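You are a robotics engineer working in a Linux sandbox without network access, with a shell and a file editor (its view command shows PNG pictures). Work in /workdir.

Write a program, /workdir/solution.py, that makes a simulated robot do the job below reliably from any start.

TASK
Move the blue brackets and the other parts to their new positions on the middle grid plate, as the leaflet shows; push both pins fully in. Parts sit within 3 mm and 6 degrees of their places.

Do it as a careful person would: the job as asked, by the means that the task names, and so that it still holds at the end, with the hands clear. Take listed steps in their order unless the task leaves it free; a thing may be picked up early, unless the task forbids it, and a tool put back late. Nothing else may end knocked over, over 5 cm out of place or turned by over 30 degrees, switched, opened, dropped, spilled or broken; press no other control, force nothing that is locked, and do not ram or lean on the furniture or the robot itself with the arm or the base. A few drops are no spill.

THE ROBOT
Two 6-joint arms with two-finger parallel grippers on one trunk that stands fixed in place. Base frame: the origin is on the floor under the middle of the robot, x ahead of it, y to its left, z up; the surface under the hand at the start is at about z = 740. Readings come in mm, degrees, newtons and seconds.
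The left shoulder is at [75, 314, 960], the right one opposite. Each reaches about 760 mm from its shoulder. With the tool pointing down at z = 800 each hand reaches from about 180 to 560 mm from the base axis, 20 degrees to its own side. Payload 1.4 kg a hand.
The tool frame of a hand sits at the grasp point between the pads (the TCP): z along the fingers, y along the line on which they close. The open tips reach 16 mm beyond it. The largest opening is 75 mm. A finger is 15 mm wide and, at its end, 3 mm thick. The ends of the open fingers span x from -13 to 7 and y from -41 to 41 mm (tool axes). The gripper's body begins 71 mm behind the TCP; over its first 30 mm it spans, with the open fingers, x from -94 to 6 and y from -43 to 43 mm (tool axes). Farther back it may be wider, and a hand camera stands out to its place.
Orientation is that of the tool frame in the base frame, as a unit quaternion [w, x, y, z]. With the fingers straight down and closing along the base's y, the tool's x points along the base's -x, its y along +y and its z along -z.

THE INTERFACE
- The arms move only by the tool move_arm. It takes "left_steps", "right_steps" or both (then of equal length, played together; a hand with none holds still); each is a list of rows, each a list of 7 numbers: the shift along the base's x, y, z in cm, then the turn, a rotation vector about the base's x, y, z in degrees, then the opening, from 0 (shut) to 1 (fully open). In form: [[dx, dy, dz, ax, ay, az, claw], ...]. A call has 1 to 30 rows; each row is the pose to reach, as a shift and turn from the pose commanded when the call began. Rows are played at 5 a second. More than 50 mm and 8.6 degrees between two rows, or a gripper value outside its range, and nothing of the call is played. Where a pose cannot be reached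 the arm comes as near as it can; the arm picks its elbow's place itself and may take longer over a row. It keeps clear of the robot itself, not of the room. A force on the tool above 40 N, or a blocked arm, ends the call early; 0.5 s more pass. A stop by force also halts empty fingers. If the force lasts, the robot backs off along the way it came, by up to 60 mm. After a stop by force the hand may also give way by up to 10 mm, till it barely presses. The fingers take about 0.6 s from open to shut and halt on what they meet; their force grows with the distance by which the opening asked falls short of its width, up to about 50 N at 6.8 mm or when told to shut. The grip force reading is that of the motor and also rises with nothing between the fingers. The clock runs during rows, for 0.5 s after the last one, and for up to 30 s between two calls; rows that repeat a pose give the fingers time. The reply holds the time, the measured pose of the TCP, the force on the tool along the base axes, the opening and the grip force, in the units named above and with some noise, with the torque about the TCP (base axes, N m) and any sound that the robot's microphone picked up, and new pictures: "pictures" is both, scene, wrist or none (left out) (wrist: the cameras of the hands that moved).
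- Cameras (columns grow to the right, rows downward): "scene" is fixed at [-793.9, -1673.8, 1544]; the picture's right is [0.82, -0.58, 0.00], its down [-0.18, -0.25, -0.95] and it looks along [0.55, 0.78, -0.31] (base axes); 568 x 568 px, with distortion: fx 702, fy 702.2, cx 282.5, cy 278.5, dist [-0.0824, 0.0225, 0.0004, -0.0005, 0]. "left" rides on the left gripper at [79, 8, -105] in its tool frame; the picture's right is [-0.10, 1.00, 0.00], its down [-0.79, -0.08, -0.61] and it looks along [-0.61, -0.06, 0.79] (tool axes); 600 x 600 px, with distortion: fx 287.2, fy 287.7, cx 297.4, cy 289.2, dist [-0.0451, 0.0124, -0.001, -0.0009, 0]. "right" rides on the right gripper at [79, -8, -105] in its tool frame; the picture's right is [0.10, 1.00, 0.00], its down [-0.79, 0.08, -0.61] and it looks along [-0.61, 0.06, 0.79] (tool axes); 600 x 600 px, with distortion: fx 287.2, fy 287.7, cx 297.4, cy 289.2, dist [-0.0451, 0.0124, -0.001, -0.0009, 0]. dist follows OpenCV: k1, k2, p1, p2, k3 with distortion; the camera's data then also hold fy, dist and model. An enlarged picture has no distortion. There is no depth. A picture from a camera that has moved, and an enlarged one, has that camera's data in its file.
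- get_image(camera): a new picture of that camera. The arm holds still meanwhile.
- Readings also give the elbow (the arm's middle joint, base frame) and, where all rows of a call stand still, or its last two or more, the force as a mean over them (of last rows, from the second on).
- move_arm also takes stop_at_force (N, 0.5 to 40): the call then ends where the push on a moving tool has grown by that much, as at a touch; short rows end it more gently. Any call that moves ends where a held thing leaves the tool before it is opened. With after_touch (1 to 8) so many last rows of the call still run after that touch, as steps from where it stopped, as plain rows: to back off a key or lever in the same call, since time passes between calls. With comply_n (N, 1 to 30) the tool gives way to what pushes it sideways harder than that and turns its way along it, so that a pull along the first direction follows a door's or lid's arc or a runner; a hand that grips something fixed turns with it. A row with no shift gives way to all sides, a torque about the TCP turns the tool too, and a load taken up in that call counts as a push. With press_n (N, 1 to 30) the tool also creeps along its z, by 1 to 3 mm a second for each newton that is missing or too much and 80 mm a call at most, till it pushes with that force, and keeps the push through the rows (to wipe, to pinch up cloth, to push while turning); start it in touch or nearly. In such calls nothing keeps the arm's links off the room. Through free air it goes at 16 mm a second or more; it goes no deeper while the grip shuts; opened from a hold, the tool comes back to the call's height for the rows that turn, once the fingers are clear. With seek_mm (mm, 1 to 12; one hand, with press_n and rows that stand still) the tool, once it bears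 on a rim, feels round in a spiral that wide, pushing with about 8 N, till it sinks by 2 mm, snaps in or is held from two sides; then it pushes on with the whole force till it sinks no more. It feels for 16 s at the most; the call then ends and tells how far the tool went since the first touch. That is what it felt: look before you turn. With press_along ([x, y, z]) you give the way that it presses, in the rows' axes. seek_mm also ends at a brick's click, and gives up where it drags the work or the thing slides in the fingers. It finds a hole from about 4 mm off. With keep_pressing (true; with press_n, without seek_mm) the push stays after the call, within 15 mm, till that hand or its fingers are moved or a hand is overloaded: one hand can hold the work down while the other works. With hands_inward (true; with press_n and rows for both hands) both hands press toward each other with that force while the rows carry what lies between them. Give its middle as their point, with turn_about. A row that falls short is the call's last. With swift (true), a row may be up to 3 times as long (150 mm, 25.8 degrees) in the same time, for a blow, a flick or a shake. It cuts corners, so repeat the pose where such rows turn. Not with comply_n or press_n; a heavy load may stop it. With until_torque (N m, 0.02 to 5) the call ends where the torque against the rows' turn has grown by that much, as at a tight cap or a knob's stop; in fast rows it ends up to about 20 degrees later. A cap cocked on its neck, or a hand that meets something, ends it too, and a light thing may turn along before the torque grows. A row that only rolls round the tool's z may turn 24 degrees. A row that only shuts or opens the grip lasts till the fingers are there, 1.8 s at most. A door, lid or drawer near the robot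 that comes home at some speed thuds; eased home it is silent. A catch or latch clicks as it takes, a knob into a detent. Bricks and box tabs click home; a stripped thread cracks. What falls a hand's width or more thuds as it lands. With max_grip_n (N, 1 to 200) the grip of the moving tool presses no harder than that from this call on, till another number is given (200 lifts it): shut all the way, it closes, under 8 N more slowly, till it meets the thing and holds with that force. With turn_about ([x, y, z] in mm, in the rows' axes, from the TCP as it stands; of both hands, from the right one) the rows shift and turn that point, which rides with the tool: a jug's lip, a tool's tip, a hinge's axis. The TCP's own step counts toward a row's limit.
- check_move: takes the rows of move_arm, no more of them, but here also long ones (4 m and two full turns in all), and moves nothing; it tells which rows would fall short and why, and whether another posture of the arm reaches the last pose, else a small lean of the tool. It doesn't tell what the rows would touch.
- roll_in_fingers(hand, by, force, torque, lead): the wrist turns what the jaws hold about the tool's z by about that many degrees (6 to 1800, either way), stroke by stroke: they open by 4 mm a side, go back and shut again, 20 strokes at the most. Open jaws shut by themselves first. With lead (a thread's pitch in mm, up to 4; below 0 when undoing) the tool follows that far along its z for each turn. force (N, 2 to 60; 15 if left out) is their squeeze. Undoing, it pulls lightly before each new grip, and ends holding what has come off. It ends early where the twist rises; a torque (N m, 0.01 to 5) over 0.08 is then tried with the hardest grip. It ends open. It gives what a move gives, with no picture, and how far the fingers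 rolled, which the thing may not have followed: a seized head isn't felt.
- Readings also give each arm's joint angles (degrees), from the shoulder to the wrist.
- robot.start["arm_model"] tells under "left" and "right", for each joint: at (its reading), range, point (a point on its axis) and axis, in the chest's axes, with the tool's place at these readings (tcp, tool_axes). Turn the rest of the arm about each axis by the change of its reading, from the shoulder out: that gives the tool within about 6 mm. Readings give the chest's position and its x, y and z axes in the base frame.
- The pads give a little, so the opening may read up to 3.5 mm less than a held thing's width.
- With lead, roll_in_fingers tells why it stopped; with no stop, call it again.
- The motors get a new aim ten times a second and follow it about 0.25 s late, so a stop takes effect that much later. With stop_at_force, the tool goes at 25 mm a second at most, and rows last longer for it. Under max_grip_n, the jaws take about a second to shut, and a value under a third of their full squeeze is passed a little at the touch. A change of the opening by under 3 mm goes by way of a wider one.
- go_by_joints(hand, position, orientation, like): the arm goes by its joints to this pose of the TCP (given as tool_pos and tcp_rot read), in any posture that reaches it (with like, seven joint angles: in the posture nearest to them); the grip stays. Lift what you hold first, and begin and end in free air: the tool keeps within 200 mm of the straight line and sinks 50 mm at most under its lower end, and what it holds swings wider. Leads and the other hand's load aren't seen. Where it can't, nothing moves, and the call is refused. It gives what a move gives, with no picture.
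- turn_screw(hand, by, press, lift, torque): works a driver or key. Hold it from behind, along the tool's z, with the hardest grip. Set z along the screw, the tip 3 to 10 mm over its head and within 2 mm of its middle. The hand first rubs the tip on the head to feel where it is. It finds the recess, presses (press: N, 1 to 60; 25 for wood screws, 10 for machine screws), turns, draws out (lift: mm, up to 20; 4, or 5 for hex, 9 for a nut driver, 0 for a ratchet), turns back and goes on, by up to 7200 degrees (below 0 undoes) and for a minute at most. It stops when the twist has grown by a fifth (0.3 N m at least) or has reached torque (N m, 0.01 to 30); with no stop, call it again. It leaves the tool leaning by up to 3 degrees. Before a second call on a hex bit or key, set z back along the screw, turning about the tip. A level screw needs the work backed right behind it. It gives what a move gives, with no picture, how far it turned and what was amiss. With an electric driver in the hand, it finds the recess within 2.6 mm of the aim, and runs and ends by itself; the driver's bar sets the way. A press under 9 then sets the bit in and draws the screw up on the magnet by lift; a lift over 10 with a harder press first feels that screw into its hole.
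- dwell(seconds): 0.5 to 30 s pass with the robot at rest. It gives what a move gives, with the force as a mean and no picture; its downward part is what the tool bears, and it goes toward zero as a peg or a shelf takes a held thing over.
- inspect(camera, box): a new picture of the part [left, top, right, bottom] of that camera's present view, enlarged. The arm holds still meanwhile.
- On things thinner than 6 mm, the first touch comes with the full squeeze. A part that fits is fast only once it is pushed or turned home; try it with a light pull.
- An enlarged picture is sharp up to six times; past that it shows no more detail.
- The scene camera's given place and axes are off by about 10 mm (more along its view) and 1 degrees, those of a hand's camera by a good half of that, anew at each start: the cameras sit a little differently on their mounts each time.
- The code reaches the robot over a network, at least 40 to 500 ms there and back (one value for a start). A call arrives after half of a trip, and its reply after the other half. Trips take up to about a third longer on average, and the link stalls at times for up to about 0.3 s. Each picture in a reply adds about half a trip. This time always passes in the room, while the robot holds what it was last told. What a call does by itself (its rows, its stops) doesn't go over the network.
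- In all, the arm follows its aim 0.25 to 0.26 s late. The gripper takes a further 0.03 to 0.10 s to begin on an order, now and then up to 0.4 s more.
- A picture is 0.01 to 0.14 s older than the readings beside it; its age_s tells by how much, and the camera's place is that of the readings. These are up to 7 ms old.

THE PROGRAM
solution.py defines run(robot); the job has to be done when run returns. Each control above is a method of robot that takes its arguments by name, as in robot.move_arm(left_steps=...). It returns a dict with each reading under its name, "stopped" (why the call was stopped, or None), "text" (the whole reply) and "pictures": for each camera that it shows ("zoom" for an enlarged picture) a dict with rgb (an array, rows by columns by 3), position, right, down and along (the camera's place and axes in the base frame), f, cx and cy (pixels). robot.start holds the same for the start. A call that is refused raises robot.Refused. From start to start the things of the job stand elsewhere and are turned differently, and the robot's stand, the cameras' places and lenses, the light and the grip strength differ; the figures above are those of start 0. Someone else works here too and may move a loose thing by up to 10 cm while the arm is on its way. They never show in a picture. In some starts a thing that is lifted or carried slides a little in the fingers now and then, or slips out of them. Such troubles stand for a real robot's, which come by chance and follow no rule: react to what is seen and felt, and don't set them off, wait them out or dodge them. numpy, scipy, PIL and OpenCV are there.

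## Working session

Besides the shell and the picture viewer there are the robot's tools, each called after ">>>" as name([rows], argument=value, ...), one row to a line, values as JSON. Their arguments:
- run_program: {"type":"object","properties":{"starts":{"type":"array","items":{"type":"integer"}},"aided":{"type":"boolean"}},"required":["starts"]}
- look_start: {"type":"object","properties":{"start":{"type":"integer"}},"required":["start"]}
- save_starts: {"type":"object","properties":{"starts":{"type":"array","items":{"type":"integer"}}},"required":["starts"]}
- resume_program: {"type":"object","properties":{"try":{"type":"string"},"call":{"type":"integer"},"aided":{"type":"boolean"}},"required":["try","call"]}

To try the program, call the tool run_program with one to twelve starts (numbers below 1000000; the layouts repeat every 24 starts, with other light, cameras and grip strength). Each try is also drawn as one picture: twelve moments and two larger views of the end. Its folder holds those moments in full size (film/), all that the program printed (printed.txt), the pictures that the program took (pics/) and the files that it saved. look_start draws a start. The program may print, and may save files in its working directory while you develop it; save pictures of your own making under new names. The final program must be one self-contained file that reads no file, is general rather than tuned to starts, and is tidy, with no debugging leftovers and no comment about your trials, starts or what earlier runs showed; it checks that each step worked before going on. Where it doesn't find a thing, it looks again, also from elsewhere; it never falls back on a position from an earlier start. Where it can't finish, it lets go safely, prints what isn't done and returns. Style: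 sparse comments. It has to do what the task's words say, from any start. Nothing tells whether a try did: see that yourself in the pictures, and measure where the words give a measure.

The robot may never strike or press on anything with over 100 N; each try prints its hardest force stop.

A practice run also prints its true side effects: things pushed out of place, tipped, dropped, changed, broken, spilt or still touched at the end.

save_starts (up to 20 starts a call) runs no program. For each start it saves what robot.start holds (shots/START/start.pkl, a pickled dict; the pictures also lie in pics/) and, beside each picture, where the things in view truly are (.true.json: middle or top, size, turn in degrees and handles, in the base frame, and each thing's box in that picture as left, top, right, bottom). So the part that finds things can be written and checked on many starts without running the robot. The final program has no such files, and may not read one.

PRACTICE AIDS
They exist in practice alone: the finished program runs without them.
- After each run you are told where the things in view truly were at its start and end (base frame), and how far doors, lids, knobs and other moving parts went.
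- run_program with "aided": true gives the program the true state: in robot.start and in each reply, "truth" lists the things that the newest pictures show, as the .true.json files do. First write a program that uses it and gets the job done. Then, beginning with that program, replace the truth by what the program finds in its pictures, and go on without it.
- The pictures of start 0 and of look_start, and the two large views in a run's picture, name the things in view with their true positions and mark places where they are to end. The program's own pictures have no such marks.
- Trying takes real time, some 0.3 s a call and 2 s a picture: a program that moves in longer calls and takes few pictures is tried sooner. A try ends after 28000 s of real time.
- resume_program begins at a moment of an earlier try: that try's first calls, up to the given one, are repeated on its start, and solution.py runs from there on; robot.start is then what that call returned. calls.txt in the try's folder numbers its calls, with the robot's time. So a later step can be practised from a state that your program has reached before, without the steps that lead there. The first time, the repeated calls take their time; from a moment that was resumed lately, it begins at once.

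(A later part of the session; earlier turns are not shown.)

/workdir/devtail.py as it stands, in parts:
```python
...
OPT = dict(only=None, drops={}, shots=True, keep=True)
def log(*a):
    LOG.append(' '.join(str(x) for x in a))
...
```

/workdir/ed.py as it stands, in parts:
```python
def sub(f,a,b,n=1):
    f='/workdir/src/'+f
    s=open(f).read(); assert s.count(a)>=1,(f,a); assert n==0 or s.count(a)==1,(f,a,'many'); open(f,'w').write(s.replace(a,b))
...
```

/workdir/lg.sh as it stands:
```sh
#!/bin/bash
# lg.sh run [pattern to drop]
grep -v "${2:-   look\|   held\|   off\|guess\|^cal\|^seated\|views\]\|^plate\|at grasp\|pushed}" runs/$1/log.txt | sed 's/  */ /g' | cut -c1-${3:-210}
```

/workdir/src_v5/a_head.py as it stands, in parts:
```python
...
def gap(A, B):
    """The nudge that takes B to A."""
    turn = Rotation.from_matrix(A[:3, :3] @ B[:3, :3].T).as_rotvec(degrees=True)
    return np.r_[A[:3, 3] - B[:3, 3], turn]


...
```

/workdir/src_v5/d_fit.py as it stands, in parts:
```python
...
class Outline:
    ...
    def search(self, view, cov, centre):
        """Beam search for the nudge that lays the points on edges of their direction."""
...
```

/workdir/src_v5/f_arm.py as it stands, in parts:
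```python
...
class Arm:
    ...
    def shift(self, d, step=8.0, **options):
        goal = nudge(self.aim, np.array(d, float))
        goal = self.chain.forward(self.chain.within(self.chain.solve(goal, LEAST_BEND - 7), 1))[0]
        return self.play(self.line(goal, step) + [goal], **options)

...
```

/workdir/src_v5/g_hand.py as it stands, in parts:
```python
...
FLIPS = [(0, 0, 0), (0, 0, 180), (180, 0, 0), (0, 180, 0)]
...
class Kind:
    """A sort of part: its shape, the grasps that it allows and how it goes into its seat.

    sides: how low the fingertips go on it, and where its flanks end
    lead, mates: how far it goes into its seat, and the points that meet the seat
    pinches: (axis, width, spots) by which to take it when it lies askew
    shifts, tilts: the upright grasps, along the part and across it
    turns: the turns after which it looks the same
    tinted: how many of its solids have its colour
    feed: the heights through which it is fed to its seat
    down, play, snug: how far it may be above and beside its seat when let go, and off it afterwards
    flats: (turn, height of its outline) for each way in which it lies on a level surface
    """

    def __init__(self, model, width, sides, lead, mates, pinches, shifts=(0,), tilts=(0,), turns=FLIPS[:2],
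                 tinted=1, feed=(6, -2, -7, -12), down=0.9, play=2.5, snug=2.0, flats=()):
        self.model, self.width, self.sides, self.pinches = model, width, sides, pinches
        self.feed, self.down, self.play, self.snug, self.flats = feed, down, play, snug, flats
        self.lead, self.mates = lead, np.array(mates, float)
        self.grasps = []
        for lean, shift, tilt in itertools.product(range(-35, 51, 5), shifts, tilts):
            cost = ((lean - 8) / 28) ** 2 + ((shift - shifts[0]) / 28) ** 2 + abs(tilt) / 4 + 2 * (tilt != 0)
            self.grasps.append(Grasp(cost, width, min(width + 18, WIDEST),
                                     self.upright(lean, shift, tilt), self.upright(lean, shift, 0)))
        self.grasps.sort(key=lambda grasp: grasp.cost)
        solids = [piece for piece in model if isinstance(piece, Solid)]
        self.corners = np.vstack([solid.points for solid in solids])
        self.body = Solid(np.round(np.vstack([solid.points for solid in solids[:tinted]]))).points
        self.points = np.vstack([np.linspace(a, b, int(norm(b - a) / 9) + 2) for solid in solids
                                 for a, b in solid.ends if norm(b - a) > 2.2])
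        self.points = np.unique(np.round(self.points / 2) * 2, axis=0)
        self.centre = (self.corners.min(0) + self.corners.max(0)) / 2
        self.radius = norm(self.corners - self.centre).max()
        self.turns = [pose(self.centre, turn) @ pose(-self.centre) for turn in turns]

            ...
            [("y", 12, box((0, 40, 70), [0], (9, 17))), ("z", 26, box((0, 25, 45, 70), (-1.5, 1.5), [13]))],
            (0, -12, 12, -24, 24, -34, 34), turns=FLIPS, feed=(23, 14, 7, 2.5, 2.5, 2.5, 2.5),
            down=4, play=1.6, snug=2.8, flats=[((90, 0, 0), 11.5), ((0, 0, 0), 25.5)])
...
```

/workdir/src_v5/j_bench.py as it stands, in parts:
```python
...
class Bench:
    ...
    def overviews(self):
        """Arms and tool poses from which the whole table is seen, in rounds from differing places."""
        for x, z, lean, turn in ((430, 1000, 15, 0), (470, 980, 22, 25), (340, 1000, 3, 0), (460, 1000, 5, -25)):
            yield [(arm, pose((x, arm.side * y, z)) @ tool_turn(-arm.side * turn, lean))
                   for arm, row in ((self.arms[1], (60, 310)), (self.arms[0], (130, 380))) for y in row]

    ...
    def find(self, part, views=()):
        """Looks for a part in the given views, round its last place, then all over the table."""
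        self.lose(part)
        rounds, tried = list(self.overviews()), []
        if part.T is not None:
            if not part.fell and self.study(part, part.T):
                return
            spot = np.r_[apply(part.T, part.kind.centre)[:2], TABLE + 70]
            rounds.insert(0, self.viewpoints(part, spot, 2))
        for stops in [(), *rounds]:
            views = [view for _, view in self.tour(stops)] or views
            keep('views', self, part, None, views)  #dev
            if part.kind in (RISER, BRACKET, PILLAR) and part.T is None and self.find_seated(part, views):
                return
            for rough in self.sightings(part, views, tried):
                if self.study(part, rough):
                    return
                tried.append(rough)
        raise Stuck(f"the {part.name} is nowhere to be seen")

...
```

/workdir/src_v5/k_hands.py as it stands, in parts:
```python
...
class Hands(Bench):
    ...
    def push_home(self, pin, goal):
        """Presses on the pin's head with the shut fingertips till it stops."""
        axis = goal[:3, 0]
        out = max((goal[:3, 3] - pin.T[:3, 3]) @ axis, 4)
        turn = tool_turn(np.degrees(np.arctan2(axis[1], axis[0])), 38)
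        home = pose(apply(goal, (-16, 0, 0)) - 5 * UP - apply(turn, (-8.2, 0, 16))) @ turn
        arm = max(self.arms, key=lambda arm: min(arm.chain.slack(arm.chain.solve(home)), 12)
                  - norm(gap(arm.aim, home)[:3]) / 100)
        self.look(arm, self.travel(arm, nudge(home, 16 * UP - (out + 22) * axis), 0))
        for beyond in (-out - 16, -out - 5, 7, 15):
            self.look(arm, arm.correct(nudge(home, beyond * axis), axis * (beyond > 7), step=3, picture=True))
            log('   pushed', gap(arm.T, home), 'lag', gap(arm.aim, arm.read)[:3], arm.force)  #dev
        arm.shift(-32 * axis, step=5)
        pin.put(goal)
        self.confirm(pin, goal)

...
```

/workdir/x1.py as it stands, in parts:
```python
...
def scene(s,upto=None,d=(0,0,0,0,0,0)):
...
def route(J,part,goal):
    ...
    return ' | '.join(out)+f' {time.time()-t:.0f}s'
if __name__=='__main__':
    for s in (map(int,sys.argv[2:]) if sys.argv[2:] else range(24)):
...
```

```bash
cd /workdir && for s in 145 153 160 161; do echo == $s; ./lg.sh 022_start$s "   look\|guess\|^cal\|^seated\|views\]\|^plate" 170 | grep -A4 "^[a-z]* pin ->" ; done; echo; ./lg.sh 022_start151 "   look\|guess\|^cal\|^seated\|views\]\|^plate\|kept" 170 | sed -n '/^link ->/,/TROUBLE/p'
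```

```text
== 145
first pin -> first pin left c0.1 w16 at[-12.5 0. 2.5] from [361.7 310.7 760.8] z[ 0.5 0.1 -0.8] tilt3 to [514.8 -16.4 802. ] call 147
 there 81 0.96 [ 0.2 -0.5 -0.4 0.1 -1.1 -0.1] [shot 64]
 at grasp [ 1. 0.6 0. 0.4 -0.5 0. ] [-3.2 1. 9.6]
 shut [ 1.7 -0.6 0. 0. -0.6 -0.3] [-0.9 0.6 3.5] 14.3 for 16
 held first pin 42 1.0 [-2.2 -0.2 0.4 0.9 0.7 1.2] w 14.4 F [-0.2 0.3 -2.4] [shot 65]
--
second pin -> second pin left c0.0 w16 at[-12.5 0. 2. ] from [359.1 358.5 761. ] z[ 0.5 0. -0.9] tilt0 to [511. 133.6 802. ] call 172
 there 80 0.96 [ 4.3 -1. -1.1 0.4 1. -4.9] [shot 75]
 at grasp [ 0.2 1. -0.8 0.2 -0.1 0.1] [ 1.8 0.9 -1.4]
 shut [ 0.4 0.3 -0.8 0. -0.2 -0.3] [-1. 0.2 0.3] 14.9 for 16
 held second pin 52 1.0 [ 0.5 -0.1 0.2 0.4 -0.1 0.5] w 14.9 F [ 0.8 -0.7 -2.4] [shot 76]
== 153
first pin -> first pin left c0.1 w16 at[-12.5 0. 2.5] from [342.9 379.5 761.2] z[ 0.4 0.3 -0.8] tilt3 to [526.9 -5.8 802. ] call 210
 there 84 0.98 [-0.2 -0. -1. 0.4 -0.5 -0.1] [shot 54]
 at grasp [ 1. 0.9 0.6 0. -0.3 0.3] [ 0.4 -0.3 3.4]
 shut [ 1.7 1. 0.4 0.1 -0.4 0.2] [-1.6 0. 1.5] 14.7 for 16
 held first pin 53 1.0 [-2. -0. 0.2 -0.2 -0.1 -0.7] w 14.7 F [ 0.6 0.6 -1.2] [shot 55]
--
second pin -> second pin left c0.1 w16 at[-12.5 0. 1. ] from [316.1 419.5 761.3] z[ 0.2 0.3 -0.9] tilt9 to [517.8 143.9 802. ] call 234
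 there 83 0.89 [ 1.2 0.8 -0.7 0.1 0.7 -5.6] [shot 64]
 at grasp [-0.4 1.5 0.8 -0.1 0.4 -0. ] [-3. -2.1 12.3]
 shut [ 0. 1.6 -0.5 0.1 -0.2 0. ] [-0.9 -0.4 6.1] 14.5 for 16
 held second pin 37 1.0 [-2.3 0.2 1.6 -0.1 1.4 -1.3] w 14.5 F [ 0.2 0.4 -2.5] [shot 65]
== 160
first pin -> first pin left c0.4 w16 at[-12.5 0. 3.2] from [417.2 478.5 761.6] z[ 0.6 0.3 -0.7] tilt2 to [535. -19.9 802. ] call 127
 there 89 0.94 [ 0. -0.6 -0.8 0.4 -0.8 0. ] [shot 52]
 at grasp [ 0.6 0.6 0.4 0.1 -0.2 0.1] [-0.8 -1.3 1.9]
 shut [ 0.4 1. 0.4 0.2 -0.2 0.1] [-2. -0.2 1.3] 14.4 for 16
 held first pin 34 0.91 [-1. 0.2 1.4 -0. -1.2 0.1] w 14.4 F [-0.4 -0.1 -2.4] [shot 53]
--
second pin -> second pin left c0.4 w16 at[-12.5 0. 3.2] from [439.4 435.3 760.9] z[ 0.6 0.4 -0.7] tilt3 to [532.4 130.1 802. ] call 151
 there 90 0.92 [ 0.4 -0.3 -0.7 0.2 -0.4 0. ] [shot 63]
 at grasp [ 2.1 0.6 0.8 0.3 -0.5 0.1] [ 0. -0.4 2.3]
 shut [ 1.8 1. 0.6 0.1 -0.3 0.1] [ 0. -0.5 -0.4] 14.6 for 16
 held second pin 36 0.97 [-2.3 -0.1 1.2 -0.3 0.6 -0.3] w 14.6 F [ 0.3 0.1 -1.7] [shot 64]
== 161
first pin -> first pin left c0.0 w16 at[-12.5 0. 2. ] from [357.5 401.8 761.4] z[ 0.4 -0.1 -0.9] tilt-0 to [517. -5.4 802. ] call 127
 there 94 0.97 [-0.5 0.1 -0.6 -0.2 -0.8 -0.1] [shot 53]
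 at grasp [ 0.2 0.1 0.1 0.3 -0.4 -0.2] [0.5 0.3 1.9]
 shut [ 0.7 0.5 0.3 0.2 -0. -0.2] [-1.8 -1. 3.3] 14.5 for 16
 held first pin 33 1.0 [ 0.5 -0.3 0.5 0. -0.1 -0.2] w 14.5 F [ 0.7 0.1 -1.7] [shot 54]
--
second pin -> second pin left c0.0 w16 at[-12.5 0. 1.5] from [345.8 355. 761. ] z[ 0.4 -0.1 -0.9] tilt-3 to [513.2 144.5 802. ] call 150
 there 93 0.98 [-0.4 -0.1 -0.8 -0.2 -0.8 0.2] [shot 63]
 at grasp [ 0.8 1. 0.5 0.1 -0.1 0.1] [-2.6 -0.7 8.9]
 shut [ 2.3 2.2 0. 0.6 -0.8 0. ] [-0.3 1. 3.8] 14.3 for 16
 held second pin 35 1.0 [-4.2 0.3 0.9 0.2 -2.9 1.1] w 14.3 F [ 0.7 0.2 -2. ] [shot 64]

link -> link right c3.0 w12 at[-24. 0. 17.8] from [ 439.8 -408.9 740.1] z[ 0.8 -0.1 -0.6] tilt1 to [550.1 52.4 789. ] call 112
 there 256 0.99 [-0.7 -0.8 0.2 -0.6 0. -0.1] [shot 44]
 at grasp [-1. 0.3 -0.3 0.1 0.2 -0. ] [-1.1 -1.4 2.5]
 shut [-0.4 -0.1 -0.4 -0.1 -0.2 -0.1] [ 0.2 -1. 2.1] 11.6 for 12
 held link 156 0.92 [ 0.2 0.1 -0.3 -0.1 -0. -0.1] w 11.6 F [ 0.1 0. -2.7] [shot 45]
 held link 158 0.98 [ 0.2 -0.1 -0.1 0.2 0.1 -0.1] w 11.6 F [-4.7 -2.2 -0.9] [shot 46]
 held link 157 0.97 [ 0. 0. -0.1 -0. -0.1 -0. ] w 11.6 F [-4.5 -1.5 -1.4] [shot 47]
 off [ 0.8 -2.9 28.4 -0.8 -0.2 -0.1] None lag [1.1 3.9 2.8]
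 held link 156 0.97 [-0.5 -0. -0.2 0.1 -0.7 0.1] w 11.6 F [-4.5 -3. -1.1] [shot 48]
 off [ 1.5 -0. 31.5 0.4 -0.2 0.1] None lag [-0.2 3.2 1.5]
 held link 144 1.0 [-0.2 -0. -0.3 0. -0.4 0. ] w 11.6 F [-5. -2.2 -1.8] [shot 49]
 off [ 0.5 1. 25.6 0.7 0.2 0.2] None lag [-0.3 2.3 -0.2]
 held link 154 0.94 [-0.6 -0.1 -0.1 0.2 -0.7 0.1] w 11.6 F [1.2 0.5 0.1] [shot 50]
 off [-0.4 1.3 16.5 1.4 -0.1 -0.2] None lag [0.9 2.4 0.2]
 held link 114 1.0 [ 2.5 2.7 1.4 -1.6 3.2 -2.2] w 11.6 F [ 7.3 2.4 -2.3] [shot 51]
 off [-4.1 -0.7 0.8 -3.2 0.2 2.6] None lag [0.4 1.5 2.8]
 again 7.5833516612307434 4.952989633354491
 held link 134 0.87 [-0.1 -0.2 0. 0.3 -0.1 -0.1] w 11.6 F [ 5.3 2.8 -1. ] [shot 52]
 off [-2.5 1. 27.4 -0.8 -0.2 -0.1] None lag [1.7 2.4 6.3]
 held link 135 0.85 [-0.2 -0. -0. 0. -0.3 0.1] w 11.6 F [-5.4 -2.2 -1.2] [shot 53]
 off [ 1.8 1.2 35.6 0.2 -0.4 -0.1] None lag [-0.1 1.3 1.5]
 held link 134 0.86 [-0.3 -0. -0.1 0. -0.4 0.1] w 11.6 F [3.1 0.8 0.1] [shot 54]
 off [-1.3 -0. 30.1 0.4 0.2 -0.2] None lag [1.6 2.3 3.6]
 held link 125 0.85 [ 0. 0. 0.1 0. 0.1 -0.1] w 11.6 F [-5.1 -2.1 -0.8] [shot 55]
 off [ 0.7 0.4 25.8 0.3 -0.1 0. ] None lag [0.8 1.3 1.4]
 held link 235 0.96 [ 7.5 1.8 6.8 -1.1 9.2 -0.7] w 11.6 F [ 0.2 -0.4 1.7] [shot 56]
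 off [-1.6 0.9 10.3 -7.6 0.5 1.9] None lag [ 0.7 -1.4 -5.4]
 held link 262 0.96 [ 0.3 -0.2 -0. -0.2 0.4 0.2] w 11.6 F [ 6.3 1.8 -1.9] [shot 57]
 off [-1.2 -2.2 1.9 -1.5 0.1 0.1] None lag [0. 1.5 5.8]
 held link 262 0.99 [ 0. -0.1 -0.1 -0.1 0. 0.2] w 11.6 F [ 2.5 0.3 -1.9] [shot 58]
 off [-0.7 -1.8 1.5 -0.4 0.4 -0.2] None lag [0.6 2.6 4.7]
 held link 233 0.97 [-0.5 0. 0.1 0. 0.7 -0. ] w 11.6 F [-1.9 -0.5 -0.7] [shot 59]
 off [ 0.1 -1.5 2.9 -1.1 0.4 -0.2] None lag [0.9 2.3 3.1]
 held link 51 0.86 [ 0. 0.1 -0. 0.1 -1.1 0. ] w 11.6 F [-1.8 -1.1 -1.4] [shot 60]
 off [-0.5 -0.7 1.6 0.8 0.1 -0.1] None lag [0.6 3.2 4.4]
 confirm link 299 0.32 [ 0.2 -2.3 -0.1 -0. -0. 0. ]
 confirm link 302 0.3 [ 0.7 0.1 0.3 0. -0. 0.1]
TROUBLE the link doesn't seem to sit in its place 143
link -> link right c3.0 w12 at[-24. 0. 17.8] from [555.5 51.9 804.3] z[ 0.1 0.9 -0.5] tilt-1 to [550.1 52.4 789. ] call 152
 there 213 0.98 [-0.2 0.6 -0.7 0.8 -0.3 0. ] [shot 64]
 at grasp [-0.6 0.1 -1.6 0. -0.1 0.1] [3.2 0.9 0.4]
 shut [-0.2 0.4 -1. 0.2 -0.1 0.1] [ 1.2 0.6 -0.5] 11.7 for 12
 held link 146 1.0 [-2. -0.2 0. 0.4 0.4 0.6] w 11.7 F [ 4.3 1.8 -2.3] [shot 65]
 held link 152 1.0 [ 0.2 0.1 -0.3 -0.2 0.1 -0.2] w 11.7 F [ 2.6 1.2 -3.4] [shot 66]
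 held link 151 0.99 [ 0.1 0.1 -0.1 -0.1 0. -0.1] w 11.7 F [-0.5 -0.2 -1.9] [shot 67]
 held link 153 0.99 [ 0.5 0.1 -0.6 -0.2 -0. -0.1] w 11.7 F [-4.6 -1.8 -1.5] [shot 68]
 held link 153 0.99 [ 0.1 -0. -0.2 -0. -0. -0. ] w 11.7 F [-5.2 -2.1 -0.2] [shot 69]
 off [-2. -1.6 30.6 -0.5 0.5 -0. ] None lag [2.5 2. 0.4]
 held link 154 0.99 [ 0. -0.1 -0.1 0.1 0. 0.1] w 11.7 F [-4.3 -1.5 -0.8] [shot 70]
 off [ 0.5 -0.6 30.7 -0.3 0. -0.1] None lag [1.3 1.9 0.7]
 held link 154 0.98 [ 0. 0. -0. -0.1 -0. 0. ] w 11.7 F [1.2 0.3 0. ] [shot 71]
 off [-0.6 -0.6 22.1 -0.4 0.3 0.1] None lag [1.7 2.3 0.9]
 held link 106 0.98 [ 0.1 -0. -0.1 -0. 0. 0. ] w 11.7 F [-4.3 -2.7 -0.5] [shot 72]
 off [ 0.6 0.1 13.8 -0.1 -0.1 -0. ] None lag [0.7 1.9 0.9]
 held link 125 0.99 [-0.1 -0.1 -0.1 0.2 -0.1 -0. ] w 11.7 F [ 1.4 0.9 -1.1] [shot 73]
 off [-0.4 -0.4 6.1 -0.1 -0.1 -0.1] None lag [1.4 2.9 1.6]
 held link 123 0.95 [-0.1 0. 0. 0.1 -0. -0.1] w 11.7 F [-1. 0.2 -0.6] [shot 74]
 off [-0.3 -0.1 3.8 0. -0.4 -0.1] None lag [ 1.6 3.6 -0.2]
 confirm link 305 1.0 [-0.6 0.5 0.2 -0. -0.6 0. ]
first pin -> first pin left c0.4 w16 at[-12.5 0. 3.2] from [483.6 493.6 761.3] z[ 0.7 -0.1 -0.7] tilt4 to [531.7 -21.7 802. ] call 174
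 there 94 0.97 [-0.4 0.6 -0.6 -0.5 -1.1 -0.2] [shot 76]
 at grasp [-0.1 1. 0.5 0.2 0. -0. ] [-0.4 -0.3 1. ]
 shut [-0.2 0.5 0. 0. -0.1 -0. ] [ 0.1 -0.9 0.9] 14.6 for 16
 held first pin 35 1.0 [-1. -0.1 1.1 -0.2 -0.1 0.1] w 14.6 F [ 1.1 0. -2.1] [shot 77]
 held first pin 34 0.97 [ 0. -0.2 0.1 0.1 0. 0. ] w 14.6 F [-1.4 0.5 1.2] [shot 78]
 held first pin 33 1.0 [ 0.1 -0.1 -0.2 -0.1 0.1 0. ] w 14.6 F [-3.6 1.9 -0.1] [shot 79]
 off [-41.9 -0.4 0.9 -0.1 -0.3 -0.2] None lag [ 0.1 0.2 -1.3]
 held first pin 35 1.0 [ 0.1 -0. -0.1 -0.1 0.1 -0. ] w 14.6 F [-2.5 3. 0.1] [shot 80]
 off [-39.5 3.2 -0.2 0.3 0.1 0.2] None lag [-0.5 -0.1 -0.4]
 held first pin 30 1.0 [-0.1 -0. 0. -0.1 0.2 0.1] w 14.6 F [-3.9 2.4 0.7] [shot 81]
 off [-33.8 1.8 -0.5 0.3 0. 0.3] None lag [-0.6 -0.5 -0.2]
 held first pin 23 1.0 [-0. 0. 0.1 -0. -0. 0.2] w 14.6 F [-0.7 0.4 0.5] [shot 82]
 off [-26.8 1.6 0.3 0.5 0. -0.2] None lag [ 0.9 -0.6 -1. ]
 held first pin 17 1.0 [-0. 0.1 0. -0.1 -0. 0.2] w 14.6 F [-3.9 1.7 -0.6] [shot 83]
 off [-17.8 0.5 0. 0.2 -0.2 -0.1] None lag [ 1.1 -0.3 -0.5]
 held first pin 15 1.0 [-0.1 0.1 0.1 -0.2 0.1 0.1] w 14.6 F [-3.2 2.6 1. ] [shot 84]
 off [-8.4 0.1 -0.6 0.3 0. 0.1] None lag [ 0.4 -0.4 -0.1]
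 held first pin 15 1.0 [-0.1 -0. 0. -0.1 0.1 0.1] w 14.6 F [-0.7 -0.2 -0.7] [shot 85]
 off [-1.2 -0.1 -0.3 0.3 0.2 -0.2] None lag [ 1.1 -0.8 -0.4]
 pushed [-22.1 -0.7 -0.9 -0.3 0.1 -0.1] lag [ 1. 0.9 -0.1] [-1.4 2. 0.8]
 pushed [-7.9 -0.8 0.8 -0.1 -0.6 0.1] lag [-0.3 1.3 -1.3] [-2.6 1.7 0. ]
 pushed [ 2.4 0.6 -0.9 0.4 0.4 -0.1] lag [ 4.6 -0.7 -0. ] [-5.5 1.8 1.7]
 pushed [ 5.4 0.2 0.9 1.2 1.3 -0.4] lag [ 9.3 -1.4 -1. ] [-8.6 2.7 6.2]
 confirm first pin 90 0.96 [ 0.8 0.3 -0.2 -0. -0.1 -0.2]
second pin -> second pin left c0.4 w16 at[-12.5 0. 3.2] from [470.4 447.4 760.8] z[ 0.6 -0.3 -0.7] tilt-4 to [540.5 128.1 802. ] call 198
 there 93 0.99 [-0.3 -0.5 -0.5 -0.4 -0.8 1. ] [shot 87]
 at grasp [ 1.8 0.6 0.6 -0. -0.9 0. ] [-2.3 0.5 3.5]
 shut [ 0.8 0.7 0.3 0. -0.4 -0.1] [-2.1 -1.8 3.2] 14.3 for 16
 held second pin 30 1.0 [-0.5 -0.2 0.7 0.2 -0. 0.2] w 14.3 F [-0.2 -0.1 -1.2] [shot 88]
 held second pin 31 1.0 [ 0.1 -0.1 0.1 0.2 -0. 0. ] w 14.3 F [-1.1 0.6 0.7] [shot 89]
 held second pin 32 0.94 [-0. -0. 0.1 0.1 -0.2 -0.1] w 14.3 F [-2.1 0.8 0. ] [shot 90]
 off [-40.6 -0.4 1.1 -0.2 -0.3 -0.2] None lag [-0.5 1.1 -1.3]
 held second pin 32 1.0 [ 0. 0. -0.1 0.1 0.5 0. ] w 14.3 F [-1.8 1.4 0.1] [shot 91]
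 off [-40.2 1.4 -0.3 -0. 0.2 0.1] None lag [-0.4 2.3 -0. ]
 held second pin 27 1.0 [-0.3 -0.1 0.1 -0.1 0. -0. ] w 14.3 F [-3.4 1.1 0.8] [shot 92]
 off [-33.2 2.5 -0.1 0. 0.1 0.5] None lag [-0.7 0.9 -0.6]
 held second pin 20 1.0 [ 0. 0. 0. 0.1 -0. -0. ] w 14.3 F [-3.5 0.3 0.6] [shot 93]
 off [-25.7 1.7 -0.9 -0.2 0.1 0.1] None lag [-0.1 0.6 0.8]
 held second pin 16 1.0 [ 0. 0. -0. 0.2 -0.1 0.1] w 14.3 F [-2.1 0. 0.3] [shot 94]
 off [-17.6 1.3 -0.6 -0.5 -0.1 -0.1] None lag [0.1 0.1 0.3]
 held second pin 13 1.0 [-0. 0. 0.1 0.1 0. 0. ] w 14.3 F [-3.5 1.1 -0.3] [shot 95]
 off [-11.3 0.4 -0.3 -0.2 0.3 0. ] None lag [3. 0.3 0.2]
 held second pin 13 0.77 [-0.2 0.2 -0.1 -0. -0.1 0. ] w 14.3 F [-3.9 1.2 -0.1] [shot 96]
 off [-3.2 0.2 -0.1 0.3 0.3 0.1] None lag [ 2.9 -0.1 0.2]
 pushed [-20.7 -0.4 0.6 -0.4 -0. -0.1] lag [ 0.3 0.3 -0.6] [-1. 0.2 0.2]
 pushed [-7.2 0.8 0.3 -0. -0.5 0.1] lag [-1.5 0.1 -0.6] [-2.6 0.3 0.8]
 pushed [ 1.2 0.3 -1.1 0.8 1. 0.1] lag [ 5.3 -1.2 0.5] [-6.1 0.5 1.5]
 pushed [ 5.3 0.3 0.9 0.8 1.7 -0.2] lag [ 9. -2. -0.] [-12.9 1.6 13. ]
 confirm second pin 105 1.0 [ 0.1 0.5 -0.1 0. 0.1 -0.1]
second bracket -> third bracket left c0.9 w28 at[ 0. 0. 15.6] from [631.3 328.2 760. ] z[ 0.6 -0. -0.8] tilt0 to [466.4 -92.9 760. ] call 223
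 there 235 0.98 [-0.2 0. 0.1 -0. 0.1 -0.1] [shot 98]
 at grasp [ 0.1 1.3 -1.8 -0.1 -0.1 -0. ] [ 2.3 -0.4 0.4]
 shut [ 1. 0.9 -0.6 -0.2 -0.1 -0.1] [0.1 0.2 0.9] 27.7 for 28
 held second bracket 224 0.97 [ 0.8 -0. -0.3 0.5 0.4 -0.4] w 27.7 F [ 0.2 0. -2.3] [shot 99]
 held second bracket 221 0.97 [-0.3 -0. 0.6 0. -0.2 -0.1] w 27.7 F [-0.1 0.8 0.7] [shot 100]
 held second bracket 219 0.97 [-0.1 -0. 0.3 -0. -0.1 -0. ] w 27.7 F [-0.1 0.6 0.2] [shot 101]
 off [-0.6 2.4 11.8 0.2 -0. -0. ] None lag [ 1.8 -1.5 -0.6]
 held second bracket 218 0.98 [-0. -0. 0.1 -0.1 -0. 0. ] w 27.7 F [ 0.5 0.3 -0.2] [shot 102]
 off [-0.6 1.2 10.6 0.3 -0.1 -0. ] None lag [ 1.5 -1.8 1. ]
 held second bracket 208 0.98 [-0. -0. 0. 0. -0. 0.] w 27.7 F [-0.6 0.7 0.1] [shot 103]
 off [ 0.5 -0.2 7. 0.1 -0.3 -0.1] None lag [ 1. -1.2 -0.6]
 held second bracket 204 1.0 [-0.1 0. 0. 0. 0.1 0. ] w 27.7 F [0.7 0.1 3.5] [shot 104]
 off [ 0.2 -0.3 -0.1 -0. -0.1 0.2] None lag [ 0.7 -1.5 -1.8]
 confirm second bracket 407 0.99 [ 0.2 0.1 0.3 -0.2 -0.1 0.2]
first pillar -> first pillar right c0.6 w20 at[ 0. 0. 11.9] from [ 471. -274. 760.] z[ 0.5 -0. -0.9] tilt0 to [453.2 108.2 760. ] call 239
 there 80 0.94 [-0.3 -0. 0.3 -0. -0. -0. ] [shot 106]
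 at grasp [-0.4 -1. -0.6 -0.1 0.1 -0.4] [ 0.7 -0.7 0.7]
 shut [-0.2 -0.1 -0.8 -0. 0.1 -0.2] [-2. -0.1 1.6] 18.5 for 20
 held first pillar 58 1.0 [ 0.9 0. -0.6 0.4 1.4 -0.1] w 18.5 F [ 0.4 -0.5 -1.9] [shot 107]
 held first pillar 56 0.93 [-0.2 -0. -0.1 -0.1 -0.6 0.1] w 18.5 F [-0.5 0.2 0.6] [shot 108]
 held first pillar 56 0.95 [-0.1 0.1 0.3 0. 0.6 0.1] w 18.5 F [-0.8 -0.5 0.2] [shot 109]
 off [-0.3 -1.6 11.8 -0.6 0.3 -0.4] None lag [ 1.7 0.6 -0.2]
 held first pillar 49 0.96 [ 0. 0. -0.2 -0.1 -0.1 0.2] w 18.5 F [0.1 0. 0.5] [shot 110]
 off [-0.1 -0.4 7.3 -0.1 0.2 -0.2] None lag [ 0.8 0.7 -1.6]
 held first pillar 45 0.91 [-0.2 0. 0.5 0.3 0.3 -0. ] w 18.5 F [-1.1 -0.6 3.8] [shot 111]
 off [ 0.2 -0.2 -0. -0.4 -0. -0.4] None lag [ 0.7 1.2 -2.8]
 confirm first pillar 148 0.93 [ 0.4 -0.2 0. 0.2 0.2 0.1]
second pillar -> second pillar right c0.2 w20 at[ 0. 0. 11.4] from [ 520.9 -276.9 760. ] z[ 0.3 -0. -0.9] tilt0 to [447.3 8.4 760. ] call 255
 there 78 0.91 [-0.2 0. 0.4 -0. 0.1 -0. ] [shot 113]
 at grasp [-0.4 -0.2 0.8 0.2 -0.1 -0.1] [-2.2 0.2 1.5]
 shut [ 0.4 -0.5 -0.8 0.1 -0. -0.1] [-2.9 -0.5 0.7] 18.4 for 20
 held second pillar 57 0.93 [ 0.5 0.1 -0.5 0.4 0.7 -0.1] w 18.4 F [-0.6 0.6 -1.6] [shot 114]
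 held second pillar 55 1.0 [-0.3 0. 0.5 0.2 0.4 -0. ] w 18.4 F [0.2 0. 0.9] [shot 115]
 held second pillar 55 0.95 [ 0. 0. 0.2 0.1 -0. 0.1] w 18.4 F [-3.2 -2.6 -0.1] [shot 116]
 off [-0.2 -1.4 11. -0.4 0. -0. ] None lag [0.7 2. 0.8]
 held second pillar 47 1.0 [-0.1 -0. 0.1 0.2 0.4 0.1] w 18.4 F [-4.2 -2.3 0.4] [shot 117]
 off [ 0.1 -0.3 6.5 -0.6 0.4 -0.1] None lag [ 1.2 0.8 -0.7]
 held second pillar 46 1.0 [-0.1 0.1 0. 0. 0.3 0.1] w 18.4 F [1.6 1.9 5.1] [shot 118]
 off [-0. -0. 0.2 -0.4 0.4 -0.3] None lag [ 0.3 1.6 -1.9]
 confirm second pillar 149 0.92 [ 0.1 -0. 0.2 0.1 0.1 0. ]
strip -> strip left c3.2 w50 at[26.5 0. 3.9] from [674.4 446.7 758.2] z[ 0.5 -0.1 -0.9] tilt0 to [450.2 58.3 784.2] call 268
 there 206 1.0 [ 0.5 -0.9 -0.9 -0.1 0.1 -0.1] [shot 120]
 at grasp [-0.3 -0.5 0.1 0.1 -0.3 0. ] [-1.1 -0.1 1.2]
 shut [ 0.6 -0.4 -0.5 0.1 -0.4 -0. ] [1.1 0.3 1.8] 48.9 for 50
 held strip 172 1.0 [ 0.1 -0.1 0.7 -0.1 -0.1 -0.1] w 48.9 F [ 1.5 1. -1.7] [shot 121]
 held strip 172 0.99 [ 0.2 0. -0.2 -0. -0.1 -0.1] w 48.9 F [-0.3 0. 0.8] [shot 122]
 held strip 172 0.99 [ 0.1 0. -0.2 -0.1 0. 0. ] w 48.9 F [0.8 0.1 0.3] [shot 123]
 off [ 0.1 1.5 11.6 0.2 -0.1 0. ] None lag [ 0.1 -1.9 -1.8]
 held strip 173 0.99 [-0. -0. 0. 0. 0. 0.] w 48.9 F [-1.6 2. -0.4] [shot 124]
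 off [-0.5 -0.3 5.3 0.1 -0. -0.2] None lag [ 0.8 -0.7 -0.9]
 held strip 173 0.99 [-0. -0. 0.1 0. 0. 0. ] w 48.9 F [-3.7 1.9 3.6] [shot 125]
 off [-0.1 -1.1 -0.4 -0.1 0. -0.3] None lag [ 0.2 -0.8 -2.8]
 confirm strip 270 0.99 [ 0.3 -0.2 0.1 0. 0.2 -0.2]
review strip [(269, 0.93), (248, 0.94)]
review third bracket [(134, 0.96), (200, 0.96)]
review second pin [(42, 0.95), (64, 0.94)]
review first pin [(43, 0.93), (45, 0.89)]
review link [(268, 0.98), (291, 0.95)]
review second bracket [(206, 0.84), (170, 0.92)]
review first bracket [(148, 0.93), (95, 0.85)]
review red riser [(63, 0.98), (42, 1.0)]
review yellow riser [(64, 0.95), (42, 1.0)] [shot 127]
```

```bash
cd /workdir && grep -h "pushed" runs/022_start*/log.txt | sed 's/  */ /g; s/\[ /[/g' | awk 'NR%4==3' | head -30; for s in 145 147 150 153 156; do grep -c study runs/022_start$s/log.txt; grep -m1 -o "call [0-9]*$" runs/022_start$s/log.txt; done; ./lg.sh 022_start153 | grep -e "->" | cut -c1-170
```

```text
 pushed [1.2 -0.3 -0.6 0.5 0.9 0. ] lag [5. -0.1 -0.9] [-5.6 2.4 3. ]
 pushed [0.1 1.6 -1.7 0.5 1.3 0.1] lag [6.2 -0.9 0.2] [-6.9 1.1 4.4]
 pushed [2.2 -1.2 0. 0.2 0.6 -0.1] lag [5. 0.9 -0.3] [-5.8 1.5 2.8]
 pushed [0.5 0.5 -0.9 0.5 1.5 -0.1] lag [7.1 -1.1 1.1] [-8.1 1.9 6.7]
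 pushed [1.8 -0.5 -0.6 0.1 0.9 -0.3] lag [4.8 -0.5 -0.5] [-6.7 2.2 2.9]
 pushed [-10. -0.1 -1. 0.9 3.5 -0.7] lag [17.1 -0.8 1.1] [-18.5 1.4 20.3]
 pushed [0.6 -0. -1.3 0.1 1.5 -0.4] lag [1.8 -0.5 0.6] [-8.1 0.6 4.5]
 pushed [2.7 -1.1 -0.7 -0.2 0.5 -0.1] lag [5. -1.1 0.1] [-5.4 2.9 2.7]
 pushed [2.3 -1.1 -0.7 -0.2 0.9 -0.1] lag [4.8 -0.5 -0.3] [-7.7 1.9 4.8]
 pushed [2.4 0.6 -0.9 0.4 0.4 -0.1] lag [4.6 -0.7 -0. ] [-5.5 1.8 1.7]
 pushed [1.2 0.3 -1.1 0.8 1. 0.1] lag [5.3 -1.2 0.5] [-6.1 0.5 1.5]
 pushed [1.3 -1.6 -0.6 0.3 0.8 -0.1] lag [5. -0. -0.6] [-5.8 2.4 3.5]
 pushed [0.5 -2.2 -1.1 0.5 1.5 0.1] lag [5.7 0.3 0.9] [-8.5 1. 4.8]
 pushed [2.5 -0.1 0.1 0.2 1. -0.1] lag [5.4 0.8 -0.8] [-6.7 3.4 5.3]
 pushed [0.4 0.8 -0.8 0.5 1.3 -0.1] lag [6.7 0.1 -0.3] [-6.6 1.1 4.8]
 pushed [1. -1.6 -0.4 0.1 1.1 -0.5] lag [5.4 0.1 -0. ] [-6.4 2. 4.1]
 pushed [1.9 -1.7 -0.1 0.1 0.9 -0.1] lag [4. 0.4 0.8] [-6.3 1.6 4.3]
 pushed [2.9 1.3 0.3 0. 0.7 -0.3] lag [3.6 -0.5 -0.8] [-5. 2. 2.7]
 pushed [0.7 0.9 -1.2 0.1 1.4 -0.1] lag [6. -0.7 1.4] [-10.3 0.8 8.5]
 pushed [1. 0.5 0.2 0.7 1. -0.3] lag [5.8 -0.7 -0.9] [-7.1 2.7 5.1]
 pushed [-0.4 0.1 -1.2 0.6 1.5 -0.2] lag [7. -0.1 1.4] [-9.3 1.7 7.3]
 pushed [1.7 0.1 -0.4 0. 0.8 -0.2] lag [5. -0. -0.4] [-5.7 1.6 2.7]
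 pushed [1.1 -0.3 -0.8 0.2 1.1 0.2] lag [6.6 -0.6 0.8] [-5.8 0.4 6. ]
 pushed [3.1 -0.4 -0.1 0.1 0.5 -0.4] lag [4.7 -0.2 -1.2] [-6.2 1.6 3.9]
 pushed [0.7 0.6 -1.7 0.5 1.5 -0.1] lag [7.3 -1.1 0.1] [-8.6 1.6 5.8]
5
call 35
4
call 35
4
call 35
13
call 115
4
call 35
yellow riser -> yellow riser left c1.9 w28 at[-12. 0. 13.8] from [602.3 254.2 760. ] z[ 0.7 0. -0.7] tilt0 to [552.8 -4.3 760. ] call 115
red riser -> red riser right c6.3 w28 at[ 0. 1. 15.9] from [ 656.3 -228.8 760. ] z[ 0.3 0.3 -0.9] tilt-17 to [453. -10.3 760. ] call 132
red riser -> red riser left c0.4 w28 at[ 0. 0. 13.2] from [453. -10.3 760. ] z[ 0. -0.4 -0.9] tilt0 to [543.8 145.5 760. ] call 147
third bracket -> first bracket right c1.3 w28 at[ 0. 0. 15.8] from [ 527.1 -161.4 760. ] z[ 0.6 0. -0.8] tilt0 to [552.8 -4.3 780. ] call 161
second bracket -> second bracket left c0.2 w28 at[ 0. 0. 13.6] from [476. 271.7 760. ] z[ 0. -0.1 -1. ] tilt0 to [543.8 145.5 780. ] call 177
link -> link right c2.4 w12 at[-12. 0. 17.8] from [ 620.5 -367. 740.1] z[ 0.7 0.3 -0.6] tilt-0 to [548.3 70.6 789. ] call 191
first pin -> first pin left c0.1 w16 at[-12.5 0. 2.5] from [342.9 379.5 761.2] z[ 0.4 0.3 -0.8] tilt3 to [526.9 -5.8 802. ] call 210
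second pin -> second pin left c0.1 w16 at[-12.5 0. 1. ] from [316.1 419.5 761.3] z[ 0.2 0.3 -0.9] tilt9 to [517.8 143.9 802. ] call 234
first bracket -> third bracket left c0.9 w28 at[ 0. 0. 15.6] from [596.3 354. 760. ] z[ 0.6 0. -0.8] tilt0 to [482.4 -83.6 760. ] call 258
first pillar -> first pillar right c0.6 w20 at[ 0. 0. 11.9] from [ 508.1 -262.7 760. ] z[ 0.5 0. -0.9] tilt0 to [445.5 114.5 760. ] call 275
second pillar -> second pillar right c0.1 w20 at[ 0. 0. 11.] from [ 558. -259.8 760. ] z[ 0.3 0. -1. ] tilt0 to [451.5 14.7 760. ] call 291
strip -> strip left c0.1 w50 at[0. 0. 1.5] from [485.4 469.6 752.4] z[ 0.2 0.1 -1. ] tilt0 to [448.5 64.6 778.2] call 313
```

```bash
cd /workdir && cat > y4.py <<'E'
import glob,re,sys,collections
for d in sorted(sum((glob.glob(f'runs/{p}_start*') for p in sys.argv[2:]),[])):
    try: L=open(d+'/log.txt').read().split('\n')
    except: continue
    out=[];cur=None
    for l in L:
        m=re.match(r'(\S.*?) -> (.*?) (left|right) (c\S+) w(\d+) at\[(.*?)\].* z\[(.*?)\]',l)
        if m:
            cur=None
            if re.search(sys.argv[1],m[2]): cur=[m[3][0],m[4],m[6].split()[0],0,0,''];out.append(cur)
        elif cur:
            if l.startswith('   again'): cur[3]+=1
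            if l.startswith('   off'): cur[4]+=1
            if l.startswith('TROUBLE'): cur[5]+='!'+l[8:40]
    print(d[5:],' | '.join(' '.join(map(str,c)) for c in out))
E
python3 y4.py link 020 021 022; grep -c again runs/02[0-2]_start*/log.txt | tr '\n' ' '; ./lg.sh 022_start153 "   look\|^cal\|^seated\|views\]\|^plate\|guess\|flat" | head -30 | cut -c1-230
```

```text
020_start101 r c0.2 0. 0 7  | l c0.6 0. 0 6 
020_start114 r c3.0 -24. 1 17 !the link doesn't seem to sit in  | l c1.2 12. 0 6 
020_start115 r c2.4 -12. 0 6 
020_start116 r c0.4 0. 0 6  | l c0.9 0. 0 10 
020_start97 r c0.4 0. 0 11  | l c1.3 0. 0 9 
020_start98 r c2.4 -12. 0 9 
021_start121 r c0.4 0. 0 8  | l c1.3 0. 0 8 
021_start125 r c0.4 0. 0 6  | l c0.6 0. 0 6 
021_start131 r c2.4 -12. 0 9 !the link doesn't seem to sit in  | l c1.0 0. 0 7 
021_start134 r c3.0 -24. 0 8 
021_start135 r c2.4 -12. 0 8 
021_start140 r c0.4 0. 0 0 !the link slipped out of the fing | r c3.0 25. 0 11 
022_start145 r c0.4 0. 0 7  | l c1.3 0. 0 5 
022_start147 r c3.0 -24. 0 5 
022_start148 r c0.4 0. 0 5  | l c0.9 0. 0 8 
022_start150 r c2.4 -12. 0 9 
022_start151 r c3.0 -24. 1 14 !the link doesn't seem to sit in  | r c3.0 -24. 0 6 
022_start152 r c0.4 0. 0 7  | l c0.9 0. 0 5 
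022_start153 r c2.4 -12. 0 7 
022_start154 r c0.4 0. 0 8  | l c0.9 0. 0 5 
022_start156 r c0.4 0. 0 6  | l c0.9 0. 0 6 
022_start157 r c3.0 -24. 0 8 
022_start160 r c3.0 -24. 0 6 
022_start161 r c2.4 -12. 0 6 
runs/020_start101/log.txt:4 runs/020_start114/log.txt:1 runs/020_start115/log.txt:0 runs/020_start116/log.txt:4 runs/020_start97/log.txt:3 runs/020_start98/log.txt:0 runs/021_start121/log.txt:0 runs/021_start125/log.txt:0 runs/021_start131/log.txt:0 runs/021_start134/log.txt:0 runs/021_start135/log.txt:0 runs/021_start140/log.txt:0 runs/022_start145/log.txt:0 runs/022_start147/log.txt:0 runs/022_start148/log.txt:0 runs/022_start150/log.txt:1 runs/022_start151/log.txt:1 runs/022_start152/log.txt:0 runs/022_start153/log.txt:1 runs/022_start154/log.txt:0 runs/022_start156/log.txt:0 runs/022_start157/log.txt:0 runs/022_start160/log.txt:0 runs/022_start161/log.txt:1 sightings link [(0.07, array([ 621.5, -364.2, 742.3])), (0.3, array([ 682. , -134.9, 760. ])), (0.32, array([ 614.6, -358.1, 750.2])), (0.48, array([ 600.8, -332.6, 765.6]))]
 [kept 8 study]
sightings strip [(0.11, array([488.3, 470.8, 747.6])), (0.52, array([482.4, 468.8, 760.7])), (1.0, array([ 469.4, -140. , 803.4])), (1.0, array([450.9, 238.2, 797.1]))]
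 [kept 10 study]
sightings first pin [(0.5, array([345.3, 381.8, 766.7])), (0.7, array([420.7, 165.5, 767.9])), (0.92, array([590.1, 329.7, 766.3])), (1.0, array([424.9, 131.8, 767.9]))]
 [kept 12 study]
sightings second pin [(0.7, array([420.7, 165.5, 767.9])), (0.92, array([590.1, 329.7, 766.3])), (1.0, array([424.9, 131.8, 767.9])), (1.0, array([ 472. , -161.7, 777.1]))]
 [kept 14 study]
 [kept 15 study]
 [kept 16 study]
sightings second pin [(0.6, array([ 491.1, -136.9, 767.9])), (1.0, array([ 481. , -277.5, 773.5])), (1.0, array([549.6, 222.6, 770. ])), (1.19, array([593.9, 329.1, 768.8]))]
 [kept 18 study]
 [kept 19 study]
 [kept 20 study]
sightings second pin [(0.3, array([ 599.2, -110.1, 767.9])), (0.75, array([ 667.9, -553. , 776.1])), (0.79, array([538.6, 221.3, 790.2])), (1.19, array([ 515. , -206.7, 788.1]))]
 [kept 22 study]
 [kept 23 study]
 [kept 24 study]
sightings second pin [(0.09, array([316.9, 417.1, 770. ])), (0.09, array([317.1, 420.9, 768.6])), (1.09, array([ 298.3, -561.7, 776.8])), (1.5, array([418.7, 159.5, 767.9]))]
 [kept 26 study]
yellow riser -> yellow riser left c1.9 w28 at[-12. 0. 13.8] from [602.3 254.2 760. ] z[ 0.7 0. -0.7] tilt0 to [552.8 -4.3 760. ] call 115
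 there 158 1.0 [ 0. -0.1 0.1 0. -0. -0. ] [shot 5]
 at grasp [ 0.2 0.4 -0.3 0.1 0.1 -0.1] [-1.2 0.7 0.6]
 shut [-0.3 0.5 -1. 0.1 0. -0. ] [ 0.5 -0.2 0.9] 27.6 for 28
 held yellow riser 86 0.95 [ 0.1 -0.2 -0.7 0.2 0.1 0. ] w 27.6 F [ 2.5 -1. -2.9] [shot 6]
 held yellow riser 86 0.99 [-0.1 0. 0.3 -0. -0.2 -0. ] w 27.6 F [-3.9 1.2 -0.2] [shot 7]
 held yellow riser 86 0.97 [-0. -0. 0.1 0. 0.1 0. ] w 27.6 F [-3.9 1.7 0. ] [shot 8]
 off [ 0.4 2.3 10.4 0.6 0.2 0.3] None lag [ 1.5 -3.7 3. ]
 held yellow riser 80 0.91 [-0. 0. 0. 0.1 0.1 -0.1] w 27.6 F [-2.6 1.6 -1.2] [shot 9]
 off [ 0.3 -0.2 9.4 0.2 -0.1 0. ] None lag [ 1. -3.2 5.2]
```

```bash
cd /workdir && python3 - <<'E'
from ed import *
sub('k_hands.py','''        arm.shift(-32 * axis, step=5)
''','''            if gap(arm.aim, arm.read)[:3] @ axis > 12:
                break
        arm.shift(-32 * axis, step=5)
''')
sub('j_bench.py','((430, 1000, 15, 0), (470, 980, 22, 25), (340, 1000, 3, 0), (460, 1000, 5, -25))','((430, 1000, 15, 0), (340, 1000, 3, 0), (470, 980, 22, 25), (460, 1000, 5, -25))')
sub('j_bench.py','''        if part.T is not None:
            if not part.fell''','''        if views:
            rounds.append(rounds.pop(0))
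        if part.T is not None:
            if not part.fell''')
sub('g_hand.py','''    shifts, tilts: the upright grasps, along the part and across it
''','''    shifts, tilts, most_lean: the range of its upright grasps
''')
sub('g_hand.py','''    def __init__(self, model, width, sides, lead, mates, pinches, shifts=(0,), tilts=(0,), turns=FLIPS[:2],
                 tinted=1, feed''','''    def __init__(self, model, width, sides, lead, mates, pinches, shifts=(0,), tilts=(0,), most_lean=50,
                 turns=FLIPS[:2], tinted=1, feed''')
sub('g_hand.py','range(-35, 51, 5)','range(-35, most_lean + 1, 5)')
sub('g_hand.py','(0, -12, 12, -24, 24, -34, 34), turns=FLIPS,','(0, -12, 12, -24, 24, -34, 34), most_lean=40, turns=FLIPS,')
E
python3 build.py opt0.py; awk 'length>120' src/*.py | grep -v '#dev$'
cat > y3.py <<'E'
exec(open('x1.py').read().split("if __name__")[0])
for s in range(24):
  for d in ((22,8,0,0,0,0),(-15,-15,0,0,0,0)):
    J,part,goal=scene(s,'link',d)
    r=route(J,part,goal);print(s,re.sub(r' (at|from|z)\[.*?\]| from \[.*?\]|tilt\S+|w12','',r),flush=True)
E
sed -i '1a import re' y3.py; python3 y3.py | sed 's/  */ /g'
```

```text
1955 lines
0 r c0.2 to [470. 0. 760.] bend79 | l c1.3 to [545. 65. 789.] bend71 4s
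0 r c0.2 to [470. 0. 760.] bend89 | l c1.3 to [545. 65. 789.] bend71 2s
1 r c0.2 to [470. 0. 760.] bend84 | l c1.3 to [545. 65. 789.] bend71 2s
1 r c0.2 to [470. 0. 760.] bend93 | l c1.3 to [545. 65. 789.] bend71 2s
2 r c0.2 to [470. 0. 760.] bend70 | l c1.3 to [545. 65. 789.] bend71 2s
2 r c0.2 to [470. 0. 760.] bend81 | l c1.3 to [545. 65. 789.] bend71 2s
3 r c0.2 to [470. 0. 760.] bend86 | l c1.3 to [545. 65. 789.] bend71 2s
3 r c0.2 to [470. 0. 760.] bend95 | l c1.3 to [545. 65. 789.] bend71 3s
4 r c0.2 to [470. 0. 760.] bend86 | l c1.3 to [545. 65. 789.] bend71 2s
4 r c0.2 to [470. 0. 760.] bend96 | l c1.3 to [545. 65. 789.] bend71 2s
5 r c0.2 to [470. 0. 760.] bend94 | l c1.3 to [545. 65. 789.] bend71 5s
5 r c0.2 to [470. 0. 760.] bend103 | l c1.3 to [545. 65. 789.] bend71 4s
6 r c0.2 to [470. 0. 760.] bend84 | l c1.3 to [545. 65. 789.] bend71 3s
6 r c0.2 to [470. 0. 760.] bend94 | l c1.3 to [545. 65. 789.] bend71 2s
7 r c0.2 to [470. 0. 760.] bend88 | l c1.3 to [545. 65. 789.] bend71 3s
7 r c0.2 to [470. 0. 760.] bend97 | l c1.3 to [545. 65. 789.] bend71 2s
8 r c0.2 to [470. 0. 760.] bend86 | l c1.3 to [545. 65. 789.] bend71 2s
8 r c0.2 to [470. 0. 760.] bend95 | l c1.3 to [545. 65. 789.] bend71 2s
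9 r c0.6 to [470. 0. 760.] bend53 | l c1.3 to [545. 65. 789.] bend71 3s
9 r c0.4 to [470. 0. 760.] bend59 | l c1.3 to [545. 65. 789.] bend71 2s
10 r c0.2 to [470. 0. 760.] bend89 | l c1.3 to [545. 65. 789.] bend71 2s
10 r c0.2 to [470. 0. 760.] bend99 | l c1.3 to [545. 65. 789.] bend71 2s
11 r c0.2 to [470. 0. 760.] bend81 | l c1.3 to [545. 65. 789.] bend71 2s
11 r c0.2 to [470. 0. 760.] bend91 | l c1.3 to [545. 65. 789.] bend71 2s
12 r c0.2 to [470. 0. 760.] bend77 | l c1.3 to [545. 65. 789.] bend71 4s
12 r c0.2 to [470. 0. 760.] bend87 | l c1.3 to [545. 65. 789.] bend71 2s
13 r c0.4 to [470. 0. 760.] bend57 | l c1.3 to [545. 65. 789.] bend71 3s
13 r c0.2 to [470. 0. 760.] bend62 | l c1.3 to [545. 65. 789.] bend71 2s
14 r c0.2 to [470. 0. 760.] bend63 | l c1.3 to [545. 65. 789.] bend71 2s
14 r c0.2 to [470. 0. 760.] bend75 | l c1.3 to [545. 65. 789.] bend71 2s
15 r c0.2 to [470. 0. 760.] bend80 | l c1.3 to [545. 65. 789.] bend71 2s
15 r c0.2 to [470. 0. 760.] bend91 | l c1.3 to [545. 65. 789.] bend71 2s
16 r c0.2 to [470. 0. 760.] bend74 | l c1.3 to [545. 65. 789.] bend71 2s
16 r c0.2 to [470. 0. 760.] bend86 | l c1.3 to [545. 65. 789.] bend71 2s
17 r c0.2 to [470. 0. 760.] bend83 | l c1.3 to [545. 65. 789.] bend71 3s
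17 r c0.2 to [470. 0. 760.] bend93 | l c1.3 to [545. 65. 789.] bend71 3s
18 r c0.2 to [470. 0. 760.] bend64 | l c1.3 to [545. 65. 789.] bend71 3s
18 r c0.2 to [470. 0. 760.] bend76 | l c1.3 to [545. 65. 789.] bend71 3s
19 r c0.2 to [470. 0. 760.] bend70 | l c1.3 to [545. 65. 789.] bend71 2s
19 r c0.2 to [470. 0. 760.] bend82 | l c1.3 to [545. 65. 789.] bend71 2s
20 r c0.2 to [470. 0. 760.] bend91 | l c1.3 to [545. 65. 789.] bend71 2s
20 r c0.2 to [470. 0. 760.] bend100 | l c1.3 to [545. 65. 789.] bend71 2s
21 r c0.2 to [470. 0. 760.] bend91 | l c1.3 to [545. 65. 789.] bend71 2s
21 r c0.2 to [470. 0. 760.] bend99 | l c1.3 to [545. 65. 789.] bend71 2s
22 r c0.2 to [470. 0. 760.] bend65 | l c1.3 to [545. 65. 789.] bend71 3s
22 r c0.2 to [470. 0. 760.] bend77 | l c1.3 to [545. 65. 789.] bend71 2s
23 r c0.4 to [470. 0. 760.] bend53 | l c1.3 to [545. 65. 789.] bend71 3s
23 r c0.2 to [470. 0. 760.] bend59 | l c1.3 to [545. 65. 789.] bend71 3s
```

```bash
cd /workdir && sed -i 's/most_lean=40, turns/most_lean=45, turns/' src/g_hand.py && cat > opt.py <<'E'
_k = np.random.default_rng()
OPT.update(drops={'link': 1, 'first pin': 1, 'second pin': 1, 'strip': 1, 'second pillar': 1, 'third bracket': 1}, late=0.3)
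E
sed -i '1d' opt.py; python3 build.py opt.py
```

```text
1955 lines
```

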